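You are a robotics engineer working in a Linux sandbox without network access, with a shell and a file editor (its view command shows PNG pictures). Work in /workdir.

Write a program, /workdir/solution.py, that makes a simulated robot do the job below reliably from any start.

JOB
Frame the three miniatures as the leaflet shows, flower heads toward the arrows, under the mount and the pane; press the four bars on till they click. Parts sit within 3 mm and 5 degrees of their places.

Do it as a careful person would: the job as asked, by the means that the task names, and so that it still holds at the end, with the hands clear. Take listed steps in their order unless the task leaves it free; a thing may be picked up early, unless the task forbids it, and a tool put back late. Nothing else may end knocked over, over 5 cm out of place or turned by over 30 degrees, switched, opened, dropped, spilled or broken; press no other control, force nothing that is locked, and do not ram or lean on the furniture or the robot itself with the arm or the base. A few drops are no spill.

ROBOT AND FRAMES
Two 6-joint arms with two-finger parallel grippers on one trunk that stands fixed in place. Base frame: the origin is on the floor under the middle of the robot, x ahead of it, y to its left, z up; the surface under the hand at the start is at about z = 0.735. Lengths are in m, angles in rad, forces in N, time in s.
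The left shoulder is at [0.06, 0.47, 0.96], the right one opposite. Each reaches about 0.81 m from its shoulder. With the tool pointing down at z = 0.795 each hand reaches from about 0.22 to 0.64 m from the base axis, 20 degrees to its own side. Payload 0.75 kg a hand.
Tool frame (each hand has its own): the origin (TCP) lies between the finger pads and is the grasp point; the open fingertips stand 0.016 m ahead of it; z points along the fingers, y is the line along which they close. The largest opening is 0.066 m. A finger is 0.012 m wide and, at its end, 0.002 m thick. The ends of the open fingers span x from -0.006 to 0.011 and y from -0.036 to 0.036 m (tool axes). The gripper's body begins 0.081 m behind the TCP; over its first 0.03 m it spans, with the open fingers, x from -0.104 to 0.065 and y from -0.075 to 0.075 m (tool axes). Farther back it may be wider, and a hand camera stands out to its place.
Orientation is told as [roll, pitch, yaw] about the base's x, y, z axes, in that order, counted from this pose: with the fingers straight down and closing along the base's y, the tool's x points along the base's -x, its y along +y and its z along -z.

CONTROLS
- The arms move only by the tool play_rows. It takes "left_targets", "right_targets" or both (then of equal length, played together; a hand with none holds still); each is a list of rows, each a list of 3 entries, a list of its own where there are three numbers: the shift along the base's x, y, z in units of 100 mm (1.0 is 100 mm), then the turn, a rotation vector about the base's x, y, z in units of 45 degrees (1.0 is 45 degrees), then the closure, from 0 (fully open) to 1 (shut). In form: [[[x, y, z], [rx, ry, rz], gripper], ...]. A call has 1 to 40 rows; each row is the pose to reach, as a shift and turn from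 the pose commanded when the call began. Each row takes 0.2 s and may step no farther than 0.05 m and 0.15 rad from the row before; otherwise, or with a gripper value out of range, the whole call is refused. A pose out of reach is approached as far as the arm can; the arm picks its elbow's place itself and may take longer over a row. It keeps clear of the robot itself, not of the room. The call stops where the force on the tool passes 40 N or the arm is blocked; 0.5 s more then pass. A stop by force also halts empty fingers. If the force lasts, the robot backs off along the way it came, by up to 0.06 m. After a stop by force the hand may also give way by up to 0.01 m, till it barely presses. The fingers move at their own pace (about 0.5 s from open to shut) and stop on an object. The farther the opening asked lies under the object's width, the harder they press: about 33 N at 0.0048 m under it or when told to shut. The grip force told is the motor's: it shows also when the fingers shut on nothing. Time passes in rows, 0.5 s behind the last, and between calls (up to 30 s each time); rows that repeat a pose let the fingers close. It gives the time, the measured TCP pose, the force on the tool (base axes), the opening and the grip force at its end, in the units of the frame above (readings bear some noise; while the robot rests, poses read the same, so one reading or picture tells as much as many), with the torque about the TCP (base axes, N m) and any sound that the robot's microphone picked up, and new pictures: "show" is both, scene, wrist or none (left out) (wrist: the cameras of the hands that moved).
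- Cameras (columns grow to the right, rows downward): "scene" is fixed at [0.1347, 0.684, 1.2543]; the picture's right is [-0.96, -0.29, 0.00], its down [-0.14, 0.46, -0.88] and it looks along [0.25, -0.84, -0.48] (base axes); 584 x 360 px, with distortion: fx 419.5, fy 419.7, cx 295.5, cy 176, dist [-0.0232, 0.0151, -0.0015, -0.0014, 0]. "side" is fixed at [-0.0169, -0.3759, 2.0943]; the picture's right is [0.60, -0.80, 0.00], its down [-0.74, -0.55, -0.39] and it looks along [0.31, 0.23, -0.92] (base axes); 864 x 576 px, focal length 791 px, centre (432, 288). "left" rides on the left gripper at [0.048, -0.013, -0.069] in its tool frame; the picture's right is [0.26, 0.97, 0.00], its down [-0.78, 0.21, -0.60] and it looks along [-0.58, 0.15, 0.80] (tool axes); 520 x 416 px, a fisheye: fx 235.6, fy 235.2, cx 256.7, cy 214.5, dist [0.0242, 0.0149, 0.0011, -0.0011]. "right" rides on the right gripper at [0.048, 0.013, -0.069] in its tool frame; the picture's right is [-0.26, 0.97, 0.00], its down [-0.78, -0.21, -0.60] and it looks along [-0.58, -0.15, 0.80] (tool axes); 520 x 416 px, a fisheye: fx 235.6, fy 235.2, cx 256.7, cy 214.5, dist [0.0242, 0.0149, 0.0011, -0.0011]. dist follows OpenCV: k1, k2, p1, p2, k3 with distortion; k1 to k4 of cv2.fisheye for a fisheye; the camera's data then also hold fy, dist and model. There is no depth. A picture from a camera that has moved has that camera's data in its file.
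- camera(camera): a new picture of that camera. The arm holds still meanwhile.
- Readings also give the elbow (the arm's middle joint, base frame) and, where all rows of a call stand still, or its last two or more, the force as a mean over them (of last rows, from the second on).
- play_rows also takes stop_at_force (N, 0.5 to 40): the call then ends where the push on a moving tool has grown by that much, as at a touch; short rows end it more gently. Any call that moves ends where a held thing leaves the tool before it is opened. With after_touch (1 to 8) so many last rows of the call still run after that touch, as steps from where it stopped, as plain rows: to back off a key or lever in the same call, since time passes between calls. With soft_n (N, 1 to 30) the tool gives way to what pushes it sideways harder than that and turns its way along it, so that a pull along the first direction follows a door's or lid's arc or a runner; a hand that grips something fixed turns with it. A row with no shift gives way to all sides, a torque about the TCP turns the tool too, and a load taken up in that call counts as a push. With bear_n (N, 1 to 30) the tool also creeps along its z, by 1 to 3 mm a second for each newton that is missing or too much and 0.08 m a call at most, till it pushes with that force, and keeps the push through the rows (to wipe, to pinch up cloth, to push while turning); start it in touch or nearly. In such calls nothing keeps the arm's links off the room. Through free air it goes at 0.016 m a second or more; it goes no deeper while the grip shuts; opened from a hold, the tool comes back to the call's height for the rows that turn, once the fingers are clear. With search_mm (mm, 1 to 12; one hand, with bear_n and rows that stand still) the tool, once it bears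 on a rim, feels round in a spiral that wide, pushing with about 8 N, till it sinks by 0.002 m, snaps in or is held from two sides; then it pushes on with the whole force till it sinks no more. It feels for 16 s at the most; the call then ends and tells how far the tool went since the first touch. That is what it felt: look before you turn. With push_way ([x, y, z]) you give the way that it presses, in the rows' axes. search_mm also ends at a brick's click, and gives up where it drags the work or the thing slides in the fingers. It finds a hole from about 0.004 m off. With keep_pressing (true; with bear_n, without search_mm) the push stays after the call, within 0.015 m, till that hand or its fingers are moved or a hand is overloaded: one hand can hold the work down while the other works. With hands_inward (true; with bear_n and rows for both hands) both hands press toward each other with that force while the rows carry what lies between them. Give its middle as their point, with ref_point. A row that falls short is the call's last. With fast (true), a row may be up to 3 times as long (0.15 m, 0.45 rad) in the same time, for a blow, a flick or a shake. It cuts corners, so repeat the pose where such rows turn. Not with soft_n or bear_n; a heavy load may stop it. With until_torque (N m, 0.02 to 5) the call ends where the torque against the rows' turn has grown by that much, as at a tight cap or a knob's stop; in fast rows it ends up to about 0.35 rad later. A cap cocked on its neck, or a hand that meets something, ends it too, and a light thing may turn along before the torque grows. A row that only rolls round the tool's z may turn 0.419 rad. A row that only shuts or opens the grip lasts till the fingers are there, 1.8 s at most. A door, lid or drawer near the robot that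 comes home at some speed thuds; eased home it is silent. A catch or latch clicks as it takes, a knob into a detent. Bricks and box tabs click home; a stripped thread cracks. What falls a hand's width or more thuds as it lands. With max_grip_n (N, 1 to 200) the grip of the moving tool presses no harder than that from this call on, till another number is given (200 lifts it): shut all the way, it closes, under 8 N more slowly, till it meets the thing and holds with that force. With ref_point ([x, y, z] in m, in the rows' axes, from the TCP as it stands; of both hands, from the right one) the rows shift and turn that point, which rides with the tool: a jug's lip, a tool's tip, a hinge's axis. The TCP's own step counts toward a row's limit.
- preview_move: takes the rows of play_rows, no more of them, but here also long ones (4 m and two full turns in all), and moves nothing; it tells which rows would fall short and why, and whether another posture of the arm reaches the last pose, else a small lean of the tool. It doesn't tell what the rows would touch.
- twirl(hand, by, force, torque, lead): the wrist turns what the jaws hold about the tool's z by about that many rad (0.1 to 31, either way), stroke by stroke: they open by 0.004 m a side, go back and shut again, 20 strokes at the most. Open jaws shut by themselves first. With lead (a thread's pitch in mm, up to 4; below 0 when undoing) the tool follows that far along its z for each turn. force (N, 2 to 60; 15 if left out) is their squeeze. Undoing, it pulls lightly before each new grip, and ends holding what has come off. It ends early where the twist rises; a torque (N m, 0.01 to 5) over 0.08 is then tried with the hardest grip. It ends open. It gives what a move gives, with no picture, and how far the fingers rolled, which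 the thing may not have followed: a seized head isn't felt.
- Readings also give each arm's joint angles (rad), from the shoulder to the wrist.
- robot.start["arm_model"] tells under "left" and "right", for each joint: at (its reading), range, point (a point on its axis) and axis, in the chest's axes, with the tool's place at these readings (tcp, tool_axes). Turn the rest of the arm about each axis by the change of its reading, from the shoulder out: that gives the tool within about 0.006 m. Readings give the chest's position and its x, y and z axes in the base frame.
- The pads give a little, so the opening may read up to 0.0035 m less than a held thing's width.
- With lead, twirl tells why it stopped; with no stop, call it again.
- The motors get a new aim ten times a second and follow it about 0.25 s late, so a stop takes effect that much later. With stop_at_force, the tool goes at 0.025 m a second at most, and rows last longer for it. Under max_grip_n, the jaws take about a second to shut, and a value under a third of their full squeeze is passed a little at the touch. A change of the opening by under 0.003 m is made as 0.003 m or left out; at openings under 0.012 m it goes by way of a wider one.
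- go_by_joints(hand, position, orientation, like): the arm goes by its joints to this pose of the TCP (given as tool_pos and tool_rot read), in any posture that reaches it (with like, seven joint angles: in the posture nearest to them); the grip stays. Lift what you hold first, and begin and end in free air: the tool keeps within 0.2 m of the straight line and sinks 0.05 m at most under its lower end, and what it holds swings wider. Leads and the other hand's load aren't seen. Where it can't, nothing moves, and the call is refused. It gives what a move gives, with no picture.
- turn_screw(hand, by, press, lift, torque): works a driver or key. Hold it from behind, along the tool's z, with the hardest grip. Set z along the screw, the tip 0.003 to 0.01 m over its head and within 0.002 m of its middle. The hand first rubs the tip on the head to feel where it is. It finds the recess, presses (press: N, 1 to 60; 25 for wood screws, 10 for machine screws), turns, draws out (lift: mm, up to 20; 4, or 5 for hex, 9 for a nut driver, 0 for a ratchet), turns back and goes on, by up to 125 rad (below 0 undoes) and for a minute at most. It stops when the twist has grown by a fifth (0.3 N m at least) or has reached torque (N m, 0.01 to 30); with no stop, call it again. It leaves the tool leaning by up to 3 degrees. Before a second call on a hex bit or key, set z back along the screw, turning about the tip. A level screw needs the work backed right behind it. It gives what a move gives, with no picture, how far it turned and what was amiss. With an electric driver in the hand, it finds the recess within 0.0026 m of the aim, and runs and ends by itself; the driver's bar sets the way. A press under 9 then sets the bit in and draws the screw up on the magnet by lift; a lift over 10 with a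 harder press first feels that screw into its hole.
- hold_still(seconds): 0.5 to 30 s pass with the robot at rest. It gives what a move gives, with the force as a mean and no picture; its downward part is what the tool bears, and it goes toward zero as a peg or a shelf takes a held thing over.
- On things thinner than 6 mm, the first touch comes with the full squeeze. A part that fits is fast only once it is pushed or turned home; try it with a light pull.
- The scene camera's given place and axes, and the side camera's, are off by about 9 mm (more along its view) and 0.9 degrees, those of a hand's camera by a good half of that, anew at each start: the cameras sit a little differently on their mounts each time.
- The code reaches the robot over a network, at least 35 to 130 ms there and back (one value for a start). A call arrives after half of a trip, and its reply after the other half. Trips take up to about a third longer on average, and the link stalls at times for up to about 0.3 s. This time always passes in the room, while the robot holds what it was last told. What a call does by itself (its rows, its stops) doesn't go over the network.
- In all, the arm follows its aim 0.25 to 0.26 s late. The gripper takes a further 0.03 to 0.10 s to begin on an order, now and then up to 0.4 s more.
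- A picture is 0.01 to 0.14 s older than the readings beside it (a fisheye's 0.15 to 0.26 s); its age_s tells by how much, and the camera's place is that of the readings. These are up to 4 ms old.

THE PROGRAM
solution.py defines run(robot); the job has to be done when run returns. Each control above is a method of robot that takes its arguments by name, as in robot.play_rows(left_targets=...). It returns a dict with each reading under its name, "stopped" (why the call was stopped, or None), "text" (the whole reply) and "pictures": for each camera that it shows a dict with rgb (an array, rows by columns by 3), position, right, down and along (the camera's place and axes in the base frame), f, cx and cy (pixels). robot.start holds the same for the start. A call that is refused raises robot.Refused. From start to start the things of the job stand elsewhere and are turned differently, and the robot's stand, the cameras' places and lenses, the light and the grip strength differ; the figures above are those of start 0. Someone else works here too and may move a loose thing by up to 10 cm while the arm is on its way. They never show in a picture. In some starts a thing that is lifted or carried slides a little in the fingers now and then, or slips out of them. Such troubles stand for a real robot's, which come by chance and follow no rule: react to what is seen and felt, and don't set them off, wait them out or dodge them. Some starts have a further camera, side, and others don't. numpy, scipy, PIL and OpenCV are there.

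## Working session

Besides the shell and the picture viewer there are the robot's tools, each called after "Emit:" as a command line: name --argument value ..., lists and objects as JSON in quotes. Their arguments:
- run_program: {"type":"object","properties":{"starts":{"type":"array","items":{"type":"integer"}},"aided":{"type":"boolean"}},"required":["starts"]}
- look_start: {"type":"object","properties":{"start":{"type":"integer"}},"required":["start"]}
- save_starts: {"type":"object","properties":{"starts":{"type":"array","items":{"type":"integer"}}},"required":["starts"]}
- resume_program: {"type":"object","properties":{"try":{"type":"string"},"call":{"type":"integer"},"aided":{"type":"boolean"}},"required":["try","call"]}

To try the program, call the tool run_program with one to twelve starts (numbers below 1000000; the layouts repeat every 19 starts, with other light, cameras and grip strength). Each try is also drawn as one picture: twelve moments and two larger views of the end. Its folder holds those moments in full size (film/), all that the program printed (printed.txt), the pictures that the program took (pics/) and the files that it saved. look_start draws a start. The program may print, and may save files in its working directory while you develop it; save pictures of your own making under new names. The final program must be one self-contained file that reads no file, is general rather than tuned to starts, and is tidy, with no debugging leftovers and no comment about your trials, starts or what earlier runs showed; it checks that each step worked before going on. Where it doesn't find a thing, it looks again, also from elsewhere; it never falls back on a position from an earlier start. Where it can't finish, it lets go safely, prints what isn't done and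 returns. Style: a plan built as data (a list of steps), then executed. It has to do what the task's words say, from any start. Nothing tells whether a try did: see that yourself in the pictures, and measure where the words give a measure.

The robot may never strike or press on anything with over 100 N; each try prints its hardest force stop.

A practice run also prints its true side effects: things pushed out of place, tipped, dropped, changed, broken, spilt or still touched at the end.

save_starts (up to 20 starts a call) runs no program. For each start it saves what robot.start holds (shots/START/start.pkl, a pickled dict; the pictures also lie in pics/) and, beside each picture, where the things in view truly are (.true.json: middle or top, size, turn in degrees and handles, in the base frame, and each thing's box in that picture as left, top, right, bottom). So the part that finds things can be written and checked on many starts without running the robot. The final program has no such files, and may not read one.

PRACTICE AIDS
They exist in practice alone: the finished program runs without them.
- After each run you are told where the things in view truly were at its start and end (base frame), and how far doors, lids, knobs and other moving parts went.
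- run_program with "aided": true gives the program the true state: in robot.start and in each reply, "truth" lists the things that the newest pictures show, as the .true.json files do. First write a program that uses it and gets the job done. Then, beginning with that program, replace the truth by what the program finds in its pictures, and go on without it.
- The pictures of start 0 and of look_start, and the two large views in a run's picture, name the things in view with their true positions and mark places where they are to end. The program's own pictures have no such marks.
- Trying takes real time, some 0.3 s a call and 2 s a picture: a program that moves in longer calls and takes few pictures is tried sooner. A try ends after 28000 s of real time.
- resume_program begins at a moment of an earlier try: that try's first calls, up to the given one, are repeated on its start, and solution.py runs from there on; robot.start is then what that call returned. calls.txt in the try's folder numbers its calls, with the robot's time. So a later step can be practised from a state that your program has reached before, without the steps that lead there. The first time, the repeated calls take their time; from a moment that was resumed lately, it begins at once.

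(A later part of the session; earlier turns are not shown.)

```bash
cd /workdir; cat src/e_scene.py; cat w/dbg.py w/drop.py w/c2.py
```

```text
# ---------------------------------------------------------------- what is known about the scene

TABLE = 0.735
TRUNK = trunk_shape()


@dataclass(eq=False)
class Thing:
    """A thing and its pose: in the base frame, or in the frame of the hand or thing that holds it.

    `rest` is its pose when it lies over the base's origin, `slack` how far its height and tilts may differ
    from that, and `turns` the yaws to look for, with a `sketch` in place of its shape if it has one. To be known
    in a picture, the share `whole` of its edges has to be in sight, and the share `sure` of these has to be
    found. To be followed, `enough` have to be.
    """
    name: str
    shape: Shape
    rest: np.ndarray = None
    slack: tuple = (0.3, 0.1, 0.1)
    turns: tuple = (-180, 0)
    whole: float = 0.8
    sure: float = 0.6
    enough: float = 0.55
    least: float = 3.0
    sketch: Shape = None
    pose: np.ndarray = None
    holder: object = None
    slot: slice = None
    lost_at: np.ndarray = None
    losses: int = 0
    seated: bool = False
    upsets = ()

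    def now(self):
        return self.holder.now() @ self.pose if self.holder else self.pose

    def error_rates(self):
        return np.eye(6)

    @property
    def framed(self):
        return isinstance(self.holder, Thing) and not self.holder.shape.plain

    @property
    def invisible(self):
        return not len(self.shape.points) or (self.shape.glassy and self.framed)

    @property
    def sought(self):
        """The shape that is looked for in pictures."""
        return self.shape

    def back_in_place(self):
        """Whether it lies where it was missed."""
        return self.lost_at is not None and norm(gap(self.lost_at, self.now())[:3]) < 8 * MM

    def lying(self, shift_mm, yaw_deg):
        """The covariance of the pose of the thing, lying about a place and a yaw."""
        height, roll, pitch = self.slack
        return spread([shift_mm, shift_mm, height], [roll, pitch, yaw_deg], inv(pose(axes=self.rest[:3, :3])))

    def recognised(self, view, fit, sides):
        """The thing's pose in the camera if it is what its shape was fitted to, otherwise None."""
        past = [view.ends(self.shape, fit.pose, axis)[1] for axis in (X_AXIS, Y_AXIS)]
        needed = 0.45 if self.lost_at is not None and fit.share > 0.85 else 0.72
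        alike = (sides[:4] > 0.55).sum() >= 3 if self.shape.plain or self.shape.glassy else sides[4] > needed
        return fit.pose if alike and np.max(past) < 1 else None

    def confirmed(self, view, fit):
        """Whether the fit to a close picture bears out that the thing lies where it is thought to."""
        return fit.crosswise > 0.5


class Scene:
    """A Kalman filter over the things' poses and over the errors of the arms' readings."""

    def __init__(self):
        self.doubt = np.zeros((0, 0))
        self.things, self.hands = [], []
        self.spanned = np.zeros((0, 3))

    def enrol(self, doubt):
        self.doubt = block_diag(self.doubt, doubt)
        return slice(len(self.doubt) - len(doubt), len(self.doubt))

    def put(self, thing, at, doubt, holder=None):
        """Sets a thing's pose anew, whatever was known of it before."""
        if thing not in self.things:
            self.things.append(thing)
        thing.pose, thing.holder, thing.slot = at, holder, thing.slot or self.enrol(doubt)
        self.doubt[thing.slot] = self.doubt[:, thing.slot] = 0
        self.loosen(thing, doubt)

    def forget(self, thing):
        self.things = self.besides(thing)

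    def loosen(self, thing, doubt):
        self.doubt[thing.slot, thing.slot] += doubt

    def sight(self, hand, thing):
        """A thing's pose in a hand's camera, and the rates of that pose with the filter's values."""
        rates = np.zeros((6, len(self.doubt)))
        at = thing.now()
        for body, sign in ((thing, 1), (hand, -1)):
            while body:
                rates[:, body.slot] += sign * adjoint(inv(at) @ body.now()) @ body.error_rates()
                body = body.holder
        return inv(hand.camera()) @ at, rates

    def knows(self, *things):
        return all(thing in self.things and (not isinstance(thing.holder, Thing) or self.knows(thing.holder))
                   for thing in things)

    def located(self, *things):
        """Whether it is known where the things are, be it upright or fallen over."""
        return all(any(map(self.knows, (thing, *thing.upsets))) for thing in things)

    def inside(self, points):
        """How far points lie inside the area that the things span, which is all that is known of the table."""
        return np.minimum(points - self.spanned.min(0), self.spanned.max(0) - points)[..., :2].min(-1)

    def besides(self, *things):
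        return [other for other in self.things if other not in things]

    def hiders(self, hand, thing):
        into = inv(hand.camera())
        return [(other.shape, into @ other.now()) for other in self.besides(thing)
                if not other.shape.glassy and other.shape.plain <= thing.shape.glassy]

    def match(self, hand, view, thing, extra=0, start=None):
        """Fits a thing to a picture. Gives the fit, and a function that takes it into the filter."""
        expected, rates = self.sight(hand, thing)
        doubt = rates @ self.doubt @ rates.T + spread(0.15, 0.1) + extra
        fit = view.fit(thing.sought, expected, doubt, self.hiders(hand, thing), thing.least, start)

        def accept():
            self.loosen(thing, extra)
            gain = self.doubt @ rates.T @ inv(doubt)
            self.doubt -= gain @ (doubt - inv(inv(doubt) + fit.information)) @ gain.T
            self.doubt = (self.doubt + self.doubt.T) / 2
            self.correct(gain @ six_of(inv(expected) @ fit.pose))
        return fit, accept

    def correct(self, change):
        for thing in self.things:
            thing.pose = thing.pose @ motion(change[thing.slot])
        for hand in self.hands:
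            hand.errors += change[hand.slot]
            self.doubt[hand.slot, hand.slot][:6, :6] += np.eye(6) * (0.04 * norm(change[hand.slot][:6])) ** 2

    def track(self, hand, view, thing, leeway=None):
        """Takes a picture of a thing into the filter, with some leeway if that fits better. Gives the fit, if any.

        The pictures of a held thing are all alike, so they count only where they show a change: for a short
        thing at both of its ends, since one of them alone is easily mistaken.
        """
        fit, accept = self.match(hand, view, thing)
        if leeway is not None:
            wide, accept_wide = self.match(hand, view, thing, leeway)
            if wide.merit > 1.13 * fit.merit + 1:
                fit, accept = wide, accept_wide
        if fit.found < 10 or fit.share < thing.enough:
            return None
        if thing.holder is not hand:
            accept()
        elif fit.offset(self.sight(hand, thing)[0]) > 0.35 and (fit.crosswise > 0.7 or thing.shape.size[0] > 0.05):
            doubt = self.doubt[thing.slot, thing.slot].copy()
            accept()
            self.put(thing, thing.pose, doubt, hand)
        return fit

    def discover(self, hand, view, thing, low, high, masked, askew=False, frame=None):
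        """Searches a picture for a thing on a part of the table, or on the frame. Tells whether it was found.

        A thing that lies askew may be higher than usual, and lean on something.
        """
        lean = spread([0, 0, 8], [*np.minimum(15, 0.8 / thing.shape.size[1::-1]), 0]) * askew
        camera, free, fits, thing.holder = hand.camera(), copy.copy(view), [], frame
        rest, into = (flat(0, 0, TABLE + 23 * MM), inv(frame.now())) if frame else (thing.rest, np.eye(4))
        for other in masked:
            apart = thing not in (other, other.holder)
            if apart and len(other.shape.points) and other.shape.plain <= thing.shape.plain:
                hull = carry(inv(camera) @ other.now(), other.shape.hull)
                free.clear = free.clear & ~view.lens.covered(hull, 4 * other.shape.plain)
        yaws = np.arange(*np.array(thing.turns) * DEG, min(8 * DEG, 4.5 * MM / thing.shape.size[0]))
        for at in free.scan(thing.sketch or thing.sought, camera, rest, yaws, low, high):
            self.put(thing, into @ at, thing.lying(6, 4) + lean, frame)
            fit = self.match(hand, view, thing)[0]
            whole = free.shows(view.project(carry(fit.pose, thing.sought.points))).mean()
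            if whole > thing.whole and fit.share > thing.sure:
                fits.append((fit, view.sides(thing.sought, fit.pose, self.hiders(hand, thing))))
        for fit, sides in sorted(fits, key=lambda pair: -pair[0].merit):
            at = thing.recognised(view, fit, sides)
            if at is not None:
                seen = camera @ at
                self.put(thing, into @ flat(*seen[:2, 3], 0, yaw_of(seen)) @ rest, thing.lying(100, 30) + lean, frame)
                self.match(hand, view, thing, start=at)[1]()
                return True
        self.forget(thing)
        return False


class Hand:
    """An arm with its camera, and where its tool truly is.

    The errors of its readings are six joint offsets, a shift of the shoulder, and a small rest
    at the tool that changes as the arm moves.
    """
    REST = spread(0.6, 0.25)
    holder = None

    def __init__(self, robot, scene, side):
        self.robot, self.scene, self.side = robot, scene, side
        self.arm = Arm(robot, side)
        self.chain = self.arm.chain
        self.lens = Lens(robot.start["pictures"][side], self.arm.read)
        self.calibrated = self.lens.calibrate(robot.start["pictures"][side]["rgb"], self.arm.opening)
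        self.errors = np.zeros(15)
        self.slot = scene.enrol(block_diag(np.diag((np.r_[20, 8, 8, 30, 35, 55, 3, 3, 3] * 1e-3) ** 2), self.REST))
        self.last_look, self.camera_gap, self.shunned = self.arm.read, np.zeros(3), []
        scene.hands.append(self)

    def now(self):
        tool = self.chain.forward(self.arm.angles + self.errors[:6])[0]
        return pose(self.errors[6:9]) @ tool @ motion(self.errors[9:])

    def camera(self):
        return self.now() @ self.lens.mount

    def error_rates(self):
        tool, rates = self.chain.forward(self.arm.angles + self.errors[:6])
        return np.hstack([np.kron(np.eye(2), tool[:3, :3].T) @ np.hstack([rates, np.eye(6, 3)]), np.eye(6)])

    def angles_for(self, goal, near=None):
        near = self.arm.angles if near is None else near
        goal = pose(-self.errors[6:9]) @ goal @ inv(motion(self.errors[9:]))
        return self.chain.inverse(goal, near + self.errors[:6]) - self.errors[:6]

    def can_take(self, goal, opening):
        """Whether the tool can stand at this pose, with the joints clear of their stops and the hand of the trunk."""
        angles = self.angles_for(goal, self.chain.posture(goal))
        tool = pose(self.errors[6:9]) @ self.chain.forward(angles + self.errors[:6])[0]
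        gripper = carry(self.chain.forward(angles)[0], np.vstack(gripper_points(opening)))
        return (norm(gap(tool, goal)[:3]) < 5 * MM and self.chain.room(angles) > 0.02 and angles[4] > 0.25
                and TRUNK.distance(gripper).min() > 6 * MM)

    def load(self):
        return next((thing for thing in self.scene.things if thing.holder is self), None)

    def bulk(self):
        """Points on the gripper and on what it holds, in the tool's frame."""
        load = self.load()
        return np.vstack([*gripper_points(FULL_OPENING), *([carry(load.pose, load.shape.hull)] if load else [])])

    def picture(self):
        """Takes a picture: anew, and with new readings, if the arm seems to have crept since it was last read."""
        for _ in range(3):
            reply, last_gap = self.robot.camera(camera=self.side), self.camera_gap
            picture = reply["pictures"][self.side]
            self.arm.snaps += "snap" in reply["text"]
            self.camera_gap = gap(self.arm.read @ self.lens.nominal, camera_pose(picture))[:3]
            if norm(self.camera_gap - last_gap) < 0.5 * MM:
                break
            self.arm.take(self.robot.hold_still(seconds=0.5))
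        return self.view_of(picture)

    def view_of(self, picture):
        step = gap(self.last_look, self.arm.read)
        kept = np.exp(-0.01 - norm(step[:3]) / 0.3 - norm(step[3:]) / 1.5)
        self.errors[9:] *= kept
        fade(self.scene.doubt, slice(self.slot.stop - 6, self.slot.stop), kept, self.REST)
        self.last_look = self.arm.read
        self.calibrated = self.calibrated or self.lens.calibrate(picture["rgb"], self.arm.opening)
        return View(self.lens, picture["rgb"], self.arm.opening)
import pickle,time,re,traceback
np.set_printoptions(suppress=True,precision=1,linewidth=220)
import builtins
_log=open('log.txt','w')
def print(*a,**k):
    k.pop('file',None); builtins.print(*a,file=_log,flush=True,**k)
    if len(a)==1 and isinstance(a[0],str) and re.match('[a-zA-Z]',a[0]): builtins.print(a[0][-900:])
def draw(v,items,s=2,gamma=.7):
    im=cv2.resize((255*(v.rgb[...,::-1].clip(0,255)/255)**gamma).astype(np.uint8),None,fx=s,fy=s,interpolation=cv2.INTER_CUBIC)
    for sh,at,hid in items:
        idx,px,n,c,w=v.edges(sh,at,hid)
        if not len(idx): continue
        o,st=v.steps(px,n,c,2,1.0); ok=((np.abs(o)<.7)&(st>0)).any(1)
        for p,k in zip(px,ok): cv2.circle(im,tuple(np.rint(((p+.5)*s-.5)*16).astype(int)),14,(0,255,0) if k else (0,0,255),-1,cv2.LINE_AA,4)
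    return im
DBG=dict(n=0,fits=[],leg=None,part=None,phase='',t=0,calls=0,truth={},nudges=0)
nm=lambda t:''.join(w[:(1 if w in('first','second','one','other') else 5)] for w in t.name.split()[:2] if w!='miniature')
_match=Scene.match
def match(self,hand,view,thing,extra=0,start=None):
    fit,acc=_match(self,hand,view,thing,extra,start); rec=[thing,fit,self.hiders(hand,thing),False,six_of(inv(self.sight(hand,thing)[0])@fit.pose),np.ndim(extra)>0]
    DBG['fits'].append(rec)
    def accept(): rec[3]=True; acc()
    return fit,accept
Scene.match=match
_look=Worker.look
def look(self,hand,*a):
    DBG['fits']=[]; view,fits=_look(self,hand,*a); DBG['n']+=1; n=DBG['n']
    recs=[r for r in DBG['fits'] if (fits[r[0]] is r[1] if r[0] in fits else not r[5])]
    s=' '.join('%s%s%s:%d/%.2f%s%s'%(nm(t),'' if ok else '=' if t in fits else '!','W'*wide,f.found,f.share,'x%.2f'%f.crosswise if f.crosswise<.8 and(t in a or t.holder is hand) else '','' if max(norm(e[:3])*1e3,norm(e[3:])/DEG)<1 else '(%.1fmm,%.1fd)'%(norm(e[:3])*1e3,norm(e[3:])/DEG)) for t,f,h,ok,e,wide in recs if t in a or t is DBG['part'] or t is self.kit.frame and f.found>6 or f.found>20 and (not ok or max(norm(e[:3])*1e3,norm(e[3:])/DEG)>2))
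    print(' L%d t=%.0f c%d n%d %s'%(n,DBG['t'],DBG['calls'],DBG['nudges'],s),end=''); DBG['nudges']=0
    p,leg=DBG['part'],DBG['leg']
    if DBG['phase'] in('pick','lay','release'):
        if p.holder is hand: e=six_of(inv(leg.grip)@inv(p.pose)); print('\n     held',e[:3]*1e3,e[3:]/DEG,end='')
        elif DBG['phase']=='pick': e=gap(p.now()@leg.grip,hand.now()); print('\n     tool',e[:3]*1e3,e[3:]/DEG,end='')
        if DBG['phase']!='pick': e=six_of(inv(leg.target())@p.now()); print('  part',e[:3]*1e3,e[3:]/DEG,'F',np.array(hand.arm.reply[hand.side+'_contact_force']),end='')
        print(' w %.1f'%(hand.arm.opening*1e3),end='')
    print()
    cv2.imwrite('L%03d.jpg'%n,draw(view,[(t.sought,f.pose,h) for t,f,h,ok,e,wide in recs]))
    pickle.dump(dict(lens=DBG['W'].hands[0].robot.start['pictures'][hand.side]|dict(rgb=None),seated={p.name:p.pose for p in self.kit.parts if p.fast},side=hand.side,camera=hand.camera(),tool=hand.now(),opening=hand.arm.opening,mount=hand.lens.mount,call=DBG['calls'],things={t.name:(t.now(),t.holder and getattr(t.holder,'name','hand')) for t in self.scene.things},rgb=cv2.imencode('.png',view.rgb.astype(np.uint8))[1]),open('L%03d.pkl'%n,'wb'))
    return view,fits
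Worker.look=look
def wrap(name):
    f=getattr(Worker,name)
    def g(self,part,leg):
        DBG.update(part=part,leg=leg,phase=name)
        if name!='release': print('==',name,part.name,leg.hand.side,'grip',leg.grip[:3,3]*1e3,'lean %.0f roll %.0f'%(np.arcsin(leg.grip[2,0])/DEG,np.arcsin(leg.grip[2,1])/DEG),'on',leg.support.name,'from',part.now()[:3,3]*1e3,'to',leg.target()[:3,3]*1e3)
        try: return f(self,leg.hand,part,leg.grip) if name=='pick' else f(self,part,leg)
        finally: DBG['phase']=''
    setattr(Worker,name,g)
for _n in('pick','lay','release'): wrap(_n)
_pick=Worker.pick
Worker.pick=lambda self,hand,part,grip:_pick(self,part,Leg(hand,grip,self.kit.table,inv(self.kit.table.now())@part.now()))
_touch=Worker.touch
def touch(self,hand,axes,thing,point):
    print('== touch',thing.name,point*1e3,hand.side,'lean %.0f'%(np.arccos(-axes[2,2])/DEG)); DBG['phase']='touch'; z=_touch(self,hand,axes,thing,point)
    print('   tips',carry(inv(thing.now())@hand.now(),FINGERTIPS)*1e3,'z %.2f'%(z*1e3),'F',hand.arm.reply[hand.side+'_contact_force']); DBG.update(phase='push',p0=hand.now(),hand=hand); return z
Worker.touch=touch
_lower=Worker.lower
def lower(self,*a): ok=_lower(self,*a); print('   ->lower',ok); return ok
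Worker.lower=lower
_rub=Worker.rub
def rub(self,*a): print('   RUB',end=''); _rub(self,*a)
Worker.rub=rub
_lift=Worker.lift_off
def lift_off(self,hand): DBG['phase']=''; print(); _lift(self,hand)
Worker.lift_off=lift_off
_nudge=Worker.nudge
def nudge(self,hand,goal,*a,**k):
    DBG['nudges']+=1; _nudge(self,hand,goal,*a,**k)
    if DBG['phase']=='pick' and isinstance(DBG['part'],Sheet):
        R=DBG['part'].now()[:3,:3].T; print('   ~ %.1f %.1f %.1f'%tuple(R@(carry(hand.now(),FINGERTIPS)-carry(goal,FINGERTIPS))*1e3),end='')
Worker.nudge=nudge
_disc=Scene.discover
def discover(self,hand,view,thing,*a,**k):
    ok=_disc(self,hand,view,thing,*a,**k)
    if ok: print('   found',thing.name,thing.now()[:3,3]*1e3,'%.0f'%(yaw_of(thing.now())/DEG),'tilt %.0f'%(np.arccos(thing.now()[2,2])/DEG))
    return ok
Scene.discover=discover
_hues=Leaflet.hues
def hues(self,view,at): h=_hues(self,view,at); print('   hues',(h*100).round(0).tolist()); return h
Leaflet.hues=hues
class Spy:
    def __init__(s,r): s.r=r; s.start=r.start; s.Refused=r.Refused
    def __getattr__(s,n):
        def f(**k):
            rep=getattr(s.r,n)(**k); DBG['calls']+=1; DBG['t']=rep.get('t',DBG['t'])
            for l in rep['text'].split('\n'):
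                if re.search('heard|stopped|short by',l): print('   >> c%d'%DBG['calls'],l[:200])
            for t in rep.get('truth',()) if n=='camera' else ():
                key=t['name']; c=np.array(t['centre']); old=DBG['truth'].setdefault(key,[])
                if all(norm(c-o)>.006 for o in old):
                    held=DBG['part'] is not None and isinstance(DBG['part'].holder,Hand) and DBG['part'].name.split()[-2:][0] in key and DBG['part'] in DBG['W'].scene.things
                    if len(old)>=1+('bar' in key and 'board' not in key) and not held: print('   TRUTH',key,c*1e3,t['yaw'],t['tilt'])
                    if not held: old.append(c)
            return rep
        return f
_take=Arm.take
def take(self,reply):
    _take(self,reply)
    if DBG['phase']=='push' and DBG['hand'].arm is self: print('  ',gap(DBG['p0'],DBG['hand'].now())[:3]*1e3,'%.0fN'%reply[self.side+'_contact_force'][2],end='')
Arm.take=take
_init=Worker.__init__
def init(self,robot): _init(self,robot); DBG['W']=self
Worker.__init__=init
_run=run
def run(robot):
    t0=time.time()
    try: _run(Spy(robot))
    except Exception: print(traceback.format_exc())
    print('robot time %.0f real %.0f cpu %.0f looks %d'%(DBG['t'],time.time()-t0,time.process_time(),DBG['n']))
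_follow=Arm.follow
MOVES=[]
def follow(self,path,free=True):
    b,tr=self.angles,self.learnt.copy(); ok=_follow(self,path,free)
    MOVES.append(dict(side=self.side,call=DBG['calls'],n=len(path),free=free,before=b,prev=([b]+list(path))[-2],goal=path[-1],got=self.angles,cmd=self.chain.inverse(self.aim,self.angles),trail=tr,lead=self.trail(self.angles,np.zeros(6))[0],reach=norm(self.chain.wrist(self.read)-self.chain.shoulder),err=gap(self.chain.forward(path[-1])[0],self.read),ok=ok))
    if len(MOVES)%5==0 or DBG['phase']=='pick': pickle.dump(MOVES,open('moves.pkl','wb'))
    return ok
Arm.follow=follow
_rake=Worker.rake
def rake(self,part):
    print('== rake',part.name,part.now()[:3,3]*1e3); _st=Worker.steer
    def steer(s,hand,goal,free=True):
        _st(s,hand,goal,free); print('  ',carry(hand.now(),FINGERTIPS)*1e3,np.array(hand.arm.reply[hand.side+'_contact_force']))
    Worker.steer=steer
    try: _rake(self,part)
    finally: Worker.steer=_st
Worker.rake=rake
import zlib
PLAN=None
def _plan(robot):
    rng=np.random.default_rng(zlib.crc32(np.array(robot.start['left_tool_pos']).round(3).tobytes()+robot.start['pictures']['left']['rgb'][200,200:220].tobytes()))
    return rng
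_fly=Worker.fly
def fly(self,hand,goal):
    p=hand.load()
    if p and DBG['phase']=='lay' and DBG['leg'].support is self.kit.frame:
        key=p.name.split()[-1]; n=DROPS.get(p.name,DROPS.get(key,0)); done=DBG.setdefault('drops',{}).get(p.name,0)
        far=norm(gap(hand.now(),goal)[:2])>0.06
        if done<n and far and DBG['rng'].random()<n-done:
            DBG['drops'][p.name]=done+1; path=flight(hand,goal)
            if path:
                xy=np.array([hand.chain.forward(a)[0][:2,3] for a in path]); s=np.r_[0,np.cumsum(norm(np.diff(xy,axis=0),axis=1))]
                lo,hi=SPAN.get(key,(0.05,1)); want=max(s[-1]*DBG['rng'].uniform(lo,hi),0.01)
                DBG['drop']=int(min(np.searchsorted(s,want),len(path)-1)); print('#### DROP',p.name,'row',DBG['drop'],'of',len(path),'%.0f mm before the end'%((s[-1]-want)*1e3))
                builtins.print('forced drop:',p.name)
    try: _fly(self,hand,goal)
    finally: DBG['drop']=None
Worker.fly=fly
_ga=Spy.__getattr__
def ga(s,n):
    f=_ga(s,n)
    def g(**k):
        d=DBG.get('drop')
        if n=='play_rows' and d is not None:
            (name,rows),=k.items()
            if d>=len(rows): DBG['drop']=d-len(rows)
            else:
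                DBG['drop']=None; rows=[[r[0],r[1],0.0 if i>=d else r[2]] for i,r in enumerate(rows)][:d+3]
                rep=dict(f(**{name:rows})); rep['stopped']='dropped'; return rep
        rep=f(**k)
        if n=='camera':
            for t in rep.get('truth',()): DBG.setdefault('now',{})[t['name']]=t
        return rep
    return g
Spy.__getattr__=ga
_lr=likeliest_rest
def likeliest_rest(pane,sights,spot,things):
    at,s=_lr(pane,sights,spot,things); t=DBG.get('now',{}); W=DBG['W']; F=W.kit.frame.now()
    e=inv(F)@at; print('   TRACE share %.2f'%s,'in frame',e[:3,3]*1e3,'yaw %.1f tilt %.1f'%((yaw_of(e)/DEG+90)%180-90,np.arccos(e[2,2])/DEG),end='')
    tr=None
    if 'clear pane' in t:
        a,b=t['clear pane'],t['triple picture frame']; tr=inv(flat(*b['centre'][:2],TABLE,b['yaw']*DEG))@flat(*a['centre'],a['yaw']*DEG)
        print('  true',tr[:3,3]*1e3-[0,0,1],'yaw %.1f'%((yaw_of(tr)/DEG+90)%180-90),'tilt',a['tilt'],end='')
    print(); DBG['traces']=DBG.get('traces',0)+1
    pickle.dump(dict(sights=[(dict(vars(v.lens),all_rays=None,masks={}),v.rgb.astype(np.uint8),v.clear,eye) for v,eye in sights],spot=spot,things=[(x.name,x.now(),x.shape.boxes) for x in things],frame=F,true=tr,tilt=t.get('clear pane',{}).get('tilt')),open('T%02d.pkl'%DBG['traces'],'wb'))
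    return at,s
_mp=make_plan
def make_plan(f):
    plan=_mp(f); DBG['rng']=_plan(f.hands[0].robot)
    for s in plan:
        if s.name.startswith(('turn over','free what')): s.tries*=2
    return plan[:[s.name for s in plan].index(LAST)+1] if LAST else plan
DROPS={'bar':0.6}; SPAN={'bar':(0.1,1)}; LAST=None
_run2=run
def run(robot):
    t={x['name']:x for x in robot.start.get('truth',())}.get('triple picture frame')
    if t is None or any(norm(np.array(t['centre'][:2])-c)<.004 for c in ((.47,.065),(.405,.017),(.404,-.031))): DROPS.clear()
    print('#### DROPS',DROPS)
    _run2(robot)
_rel=Worker.release
def release(self,part,leg):
    _rel(self,part,leg); print('   released: seated',part.seated,'misfit',np.array(part.misfit(leg.target()))*1e3)
Worker.release=release
```

```bash
cd /workdir; sed -n 365,470p runs/048_start280/log.txt | cut -c1-220
```

```text
 L162 t=594 c509 n0 frame:331/0.99 fshort:47/1.00
 L163 t=596 c511 n0 frame:261/1.00 fshort:32/1.00
   tips [ 0.4 -0.7 12.9] z 38.39 F [-6.7, 3.9, 9.1]
   [ 0.1 -0.1 -0.1] 12N   [ 0.3 -0.2 -0.3] 16N   [ 0.8 -0.4 -0.2] 18N   >> c519 heard: snap
   [ 1.6 -1.3 -1.3] 25N
 L164 t=605 c521 n4 frame:362/0.98(1.3mm,0.3d)
== pick second short bar right grip [13.2  0.  18.4] lean 20 roll 0 on table from [337.8  17.8 735.1] to [337.8  17.8 735.1]
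 L165 t=616 c526 n0 frame:157/1.00 sshortW:83/1.00(1.1mm,1.7d)
     tool [ 0.   1.2 76. ] [-1.5 -0.2 -0.2] w 32.1
 L166 t=618 c528 n0 frame:61/1.00 sshort:108/1.00
     tool [ 0.1  0.2 31.3] [ 0.2  0.1 -0.2] w 32.1
 L167 t=622 c533 n1 frame:23/1.00 sshort:110/0.82
     tool [-0.2  0.4 14.7] [0.5 0.4 0.2] w 32.1
 L168 t=625 c537 n3 frame:10/0.91 sshort:107/0.80
     tool [ 0.  -0.4 -0.1] [0.  0.4 0.2] w 32.1
 L169 t=625 c538 n0 frame:10/0.91 sshort:106/0.79
     tool [-0.  -0.3 -0.1] [-0.   0.3  0.2] w 32.1
 L170 t=626 c540 n0 sshort:62/1.00
     held [-0.2 -0.1 -0.1] [ 0.4  0.5 -0.2] w 20.0
 L171 t=628 c542 n0 sshort=:62/1.00 frame:58/0.95
     held [-0.2 -0.1 -0.1] [ 0.4  0.5 -0.2] w 20.0
== lay second short bar right grip [13.4 -0.1 18.5] lean 20 roll -0 on frame from [337.8  18.7 767.4] to [469.5 -37.  760.6]
 L172 t=637 c546 n0 sshort:62/1.00 frame:232/0.90x0.77
     held [ 0.1  0.1 -0.8] [ 0.2  0.  -0.1]  part [ 1.7 -1.  52.3] [-0.1 -0.2 -0.1] F [11.4 15.7 -3.7] w 20.0
 L173 t=641 c552 n0 sshort:62/1.00 frame:257/0.90
     held [-0.6 -0.  -0.6] [ 0.1 -0.3 -0.2]  part [ 0.5  1.6 26.2] [ 0.1  0.  -0.1] F [-1.6 -1.7  4.6] w 20.0
 L174 t=646 c557 n4 sshort:60/0.97 frame:264/0.92
     held [ 0.1  0.  -0.7] [ 0.1 -0.6 -0.2]  part [ 0.6 -0.2 14.5] [-0.1  0.3  0.2] F [ 3.4  5.4 -2.2] w 20.0
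 L175 t=647 c559 n1 sshort=:58/0.94x0.76 frame:263/0.90x0.79
     held [ 0.1  0.  -0.7] [ 0.1 -0.6 -0.2]  part [-0.8 -1.1 13.9] [-0.5  0.6  0.2] F [0.8 1.  3.2] w 20.0
 L176 t=649 c561 n1 sshort=:62/1.00 frame:261/0.91
     held [ 0.1  0.  -0.7] [ 0.1 -0.6 -0.2]  part [-0.9 -0.2 12.6] [-0.2  0.7  0.1] F [ 0.7 -1.3  4.1] w 20.0
 L177 t=650 c563 n1 sshort=:62/1.00 frame:259/0.92
     held [ 0.1  0.  -0.7] [ 0.1 -0.6 -0.2]  part [-0.4  0.4 10.2] [-0.1  0.5  0.1] F [-2.1 -2.4  4. ] w 20.0
 L178 t=652 c565 n1 sshort=:62/1.00 frame:262/0.93
     held [ 0.1  0.  -0.7] [ 0.1 -0.6 -0.2]  part [-0.4  0.8  7.4] [0.1 0.3 0.2] F [-7.1 -9.3  4. ] w 20.0
 L179 t=653 c567 n1 sshort=:62/1.00 frame:261/0.94
     held [ 0.1  0.  -0.7] [ 0.1 -0.6 -0.2]  part [-0.4  0.6  4.9] [0.1 0.3 0.1] F [-5.5 -7.   3.3] w 20.0
 L180 t=656 c571 n1 sshort=:62/1.00 frame:253/0.92
     held [ 0.1  0.  -0.7] [ 0.1 -0.6 -0.2]  part [-0.6  0.   3.1] [-0.1  0.3  0.1] F [-3.8 -4.5  5.3] w 20.0
 L181 t=657 c573 n1 sshort=:62/1.00 frame:251/0.91
     held [ 0.1  0.  -0.7] [ 0.1 -0.6 -0.2]  part [-0.7 -0.2  3.1] [-0.2  0.4 -0.1] F [6.2 8.1 0.1] w 20.0
 L182 t=659 c575 n1 sshort=:62/1.00 frame:250/0.90
     held [ 0.1  0.  -0.7] [ 0.1 -0.6 -0.2]  part [-0.8 -0.3  2.9] [-0.3  0.5 -0.1] F [ 6.4 10.9  2.1] w 20.0
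 L183 t=660 c577 n1 sshort=:62/1.00 frame:252/0.91
     held [ 0.1  0.  -0.7] [ 0.1 -0.6 -0.2]  part [-0.8 -0.3  2.9] [-0.3  0.5 -0.1] F [5.8 9.4 1.9] w 20.0
 L184 t=662 c579 n1 sshort=:62/1.00 frame:255/0.92
     held [ 0.1  0.  -0.7] [ 0.1 -0.6 -0.2]  part [-0.7 -0.3  2.9] [-0.3  0.5 -0.1] F [4.3 7.7 0.3] w 20.0
 L185 t=663 c581 n1 sshort=:62/1.00 frame:254/0.92
     held [ 0.1  0.  -0.7] [ 0.1 -0.6 -0.2]  part [-0.7 -0.3  3. ] [-0.3  0.5 -0.1] F [0.6 1.  1. ] w 20.0
 L186 t=664 c583 n1 sshort=:62/1.00 frame:248/0.90
     held [ 0.1  0.  -0.7] [ 0.1 -0.6 -0.2]  part [-0.7 -0.3  3. ] [-0.3  0.5 -0.1] F [ 5.6  6.3 -0.5] w 20.0
   ->lower True
   TRUTH short frame bar [470. -37. 768.] 91.0 0
 L187 t=667 c586 n0 frame:280/0.93 sshortW:60/1.00(4.2mm,5.9d)  part [-1.3 -0.1  3.9] [0.1 5.9 0.5] F [ 0.8  1.2 -6.4] w 28.1
   released: seated False misfit [1.6 1.2 6.6]
== pick second short bar right grip [15.2  0.  18.4] lean 20 roll 0 on table from [470.7 -37.2 764.6] to [470.7 -37.2 764.6]
 L188 t=670 c588 n0 frame:280/1.00 sshort:47/1.00
     tool [ 0.1 -0.4 75.7] [-0.5  0.3  0.1] w 32.1
 L189 t=671 c590 n0 frame:281/0.93 sshort:60/1.00
     tool [ 1.  -0.2 31.4] [ 0.2  0.2 -0.1] w 32.1
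 L190 t=675 c595 n1 frame:270/0.93 sshort:55/0.89
     tool [-0.8 -0.4 13.3] [ 0.1 -0.5 -0. ] w 32.1
 L191 t=678 c598 n2 frame:254/0.92 sshort:55/0.89
     tool [ 0.2  0.7 -0.1] [ 0.3 -1.2  0. ] w 32.1
 L192 t=678 c599 n0 frame:264/0.95 sshort:55/0.89
     tool [ 0.2  0.9 -0.1] [ 0.6 -1.4  0.1] w 32.1
 L193 t=679 c601 n0 sshort:62/1.00(0.8mm,1.8d) frame:247/0.88
     held [ 0.5  0.2 -0.4] [ 0.8  1.4 -1.6] w 20.0
 L194 t=681 c603 n0 sshort=:52/0.84x0.41 frame:250/0.94
     held [ 0.5  0.2 -0.4] [ 0.8  1.4 -1.6] w 20.0
== lay second short bar right grip [14.9  0.2 19. ] lean 21 roll -0 on frame from [471.8 -34.7 796.6] to [469.6 -37.3 760.7]
 L195 t=684 c607 n0 sshort:62/1.00 frame:230/0.93
     held [ 0.5 -0.  -0.2] [-0.1 -0.3 -0.1]  part [ 0.1  0.1 52.4] [-0.2  0.4  0.1] F [ -7.8 -11.2   0.4] w 20.0
 L196 t=686 c609 n0 sshort:62/1.00 frame:266/0.91
     held [ 0.2 -0.1 -0.2] [-0.2 -0.4 -0.1]  part [ 0.5  2.1 25. ] [ 0.1 -0.1  0.1] F [-2.4 -4.4  3.1] w 20.0
 L197 t=687 c611 n1 sshort=:62/1.00 frame:274/0.92
     held [ 0.2 -0.1 -0.2] [-0.2 -0.4 -0.1]  part [ 0.2  0.2 15.6] [-0.4 -0.2 -0.1] F [-2.6 -4.6  3.3] w 20.0
 L198 t=690 c615 n1 sshort:62/1.00 frame:274/0.93
     held [ 0.7  0.  -0.6] [-0.2 -0.5 -0.1]  part [ 0.8  0.4 11. ] [-0.2 -0.2  0.1] F [-5.1 -6.7  3.6] w 20.0
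 L199 t=692 c619 n1 sshort=:62/1.00 frame:261/0.90x0.79
     held [ 0.7  0.  -0.6] [-0.2 -0.5 -0.1]  part [-0.3 -0.5 10.9] [-0.5  0.1  0.1] F [-5.  -6.3  6.8] w 20.0
 L200 t=694 c621 n1 sshort=:62/1.00 frame:268/0.93
     held [ 0.7  0.  -0.6] [-0.2 -0.5 -0.1]  part [-0.4 -0.6 11. ] [-0.5  0.1  0.2] F [7.1 8.6 1.2] w 20.0
 L201 t=695 c623 n1 sshort=:62/1.00 frame:266/0.92
     held [ 0.7  0.  -0.6] [-0.2 -0.5 -0.1]  part [-0.3 -0.5 11. ] [-0.5  0.1  0.2] F [5.8 7.9 1.1] w 20.0
 L202 t=697 c625 n1 sshort=:62/1.00 frame:269/0.93
     held [ 0.7  0.  -0.6] [-0.2 -0.5 -0.1]  part [-0.2 -0.5 11. ] [-0.5  0.1  0.1] F [2.1 1.9 0.7] w 20.0
   ->lower False
 L203 t=701 c631 n0 sshort=:62/1.00 frame:265/0.93
     held [ 0.7  0.  -0.6] [-0.2 -0.5 -0.1]  part [-0.2 -1.6 28.4] [-0.   0.1 -0.1] F [ 1.1  1.  -6.2] w 20.0
 L204 t=711 c642 n8 sshort:62/1.00(1.1mm,0.3d) frame:270/0.90
     held [-0.1 -0.1 -0. ] [-0.4 -0.4  0.1]  part [-1.  -1.4 16.7] [0.1 0.4 0.1] F [ -9.1 -12.2   2.5] w 20.0
 L205 t=720 c651 n8 sshortW:62/1.00(0.9mm,1.2d) frame:275/0.91
     held [ 1.  -0.  -0.8] [-0.5 -1.6  0. ]  part [ 0.2 -0.8 15.5] [-0.1  1.3 -0.1] F [ 2.8  5.4 -1.7] w 20.0
 L206 t=721 c653 n1 sshort=:62/1.00 frame:268/0.90
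     held [ 1.  -0.  -0.8] [-0.5 -1.6  0. ]  part [ 0.1  0.4 14.8] [-0.3  0.6 -0.1] F [-0.2 -1.2 -2.1] w 20.0
 L207 t=722 c655 n1 sshort=:62/1.00 frame:260/0.90x0.79
     held [ 1.  -0.  -0.8] [-0.5 -1.6  0. ]  part [-0.7  0.  13.1] [-0.4  0.8 -0.2] F [-1.3 -3.2  4. ] w 20.0
 L208 t=724 c657 n1 sshort=:62/1.00 frame:260/0.91x0.80
     held [ 1.  -0.  -0.8] [-0.5 -1.6  0. ]  part [ 0.  -0.3 10.9] [-0.5  0.7  0.1] F [-7.4 -9.5  3.9] w 20.0
 L209 t=725 c659 n1 sshort=:62/1.00 frame:259/0.91
     held [ 1.  -0.  -0.8] [-0.5 -1.6  0. ]  part [ 0.3  0.3 10.9] [-0.   0.4  0.1] F [-10.  -15.2   5.6] w 20.0
 L210 t=727 c661 n1 sshort=:62/1.00 frameW:259/0.90(1.5mm,0.1d)
     held [ 1.  -0.  -0.8] [-0.5 -1.6  0. ]  part [-1.  -0.8  9.5] [-0.2  0.7  0.1] F [-2.6 -2.9  3.7] w 20.0
 L211 t=730 c665 n1 sshort=:62/1.00 frame:252/0.89(1.2mm,0.1d)
```

```bash
cd /workdir; grep -h "released: seated" runs/048_*/log.txt | sort | uniq -c | sort -k4,4 | awk '{print}' | head -150 | cut -c1-80 | paste - - | column -t -s$'\t'; grep -c "" runs/048_*/log.txt
```

```text
runs/048_start280/log.txt:674
runs/048_start281/log.txt:473
runs/048_start286/log.txt:505
runs/048_start312/log.txt:505
runs/048_start313/log.txt:903
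runs/048_start314/log.txt:551
runs/048_start315/log.txt:682
runs/048_start316/log.txt:522
runs/048_start317/log.txt:565
runs/048_start318/log.txt:402
runs/048_start319/log.txt:534
runs/048_start320/log.txt:610bash: column: command not found
```

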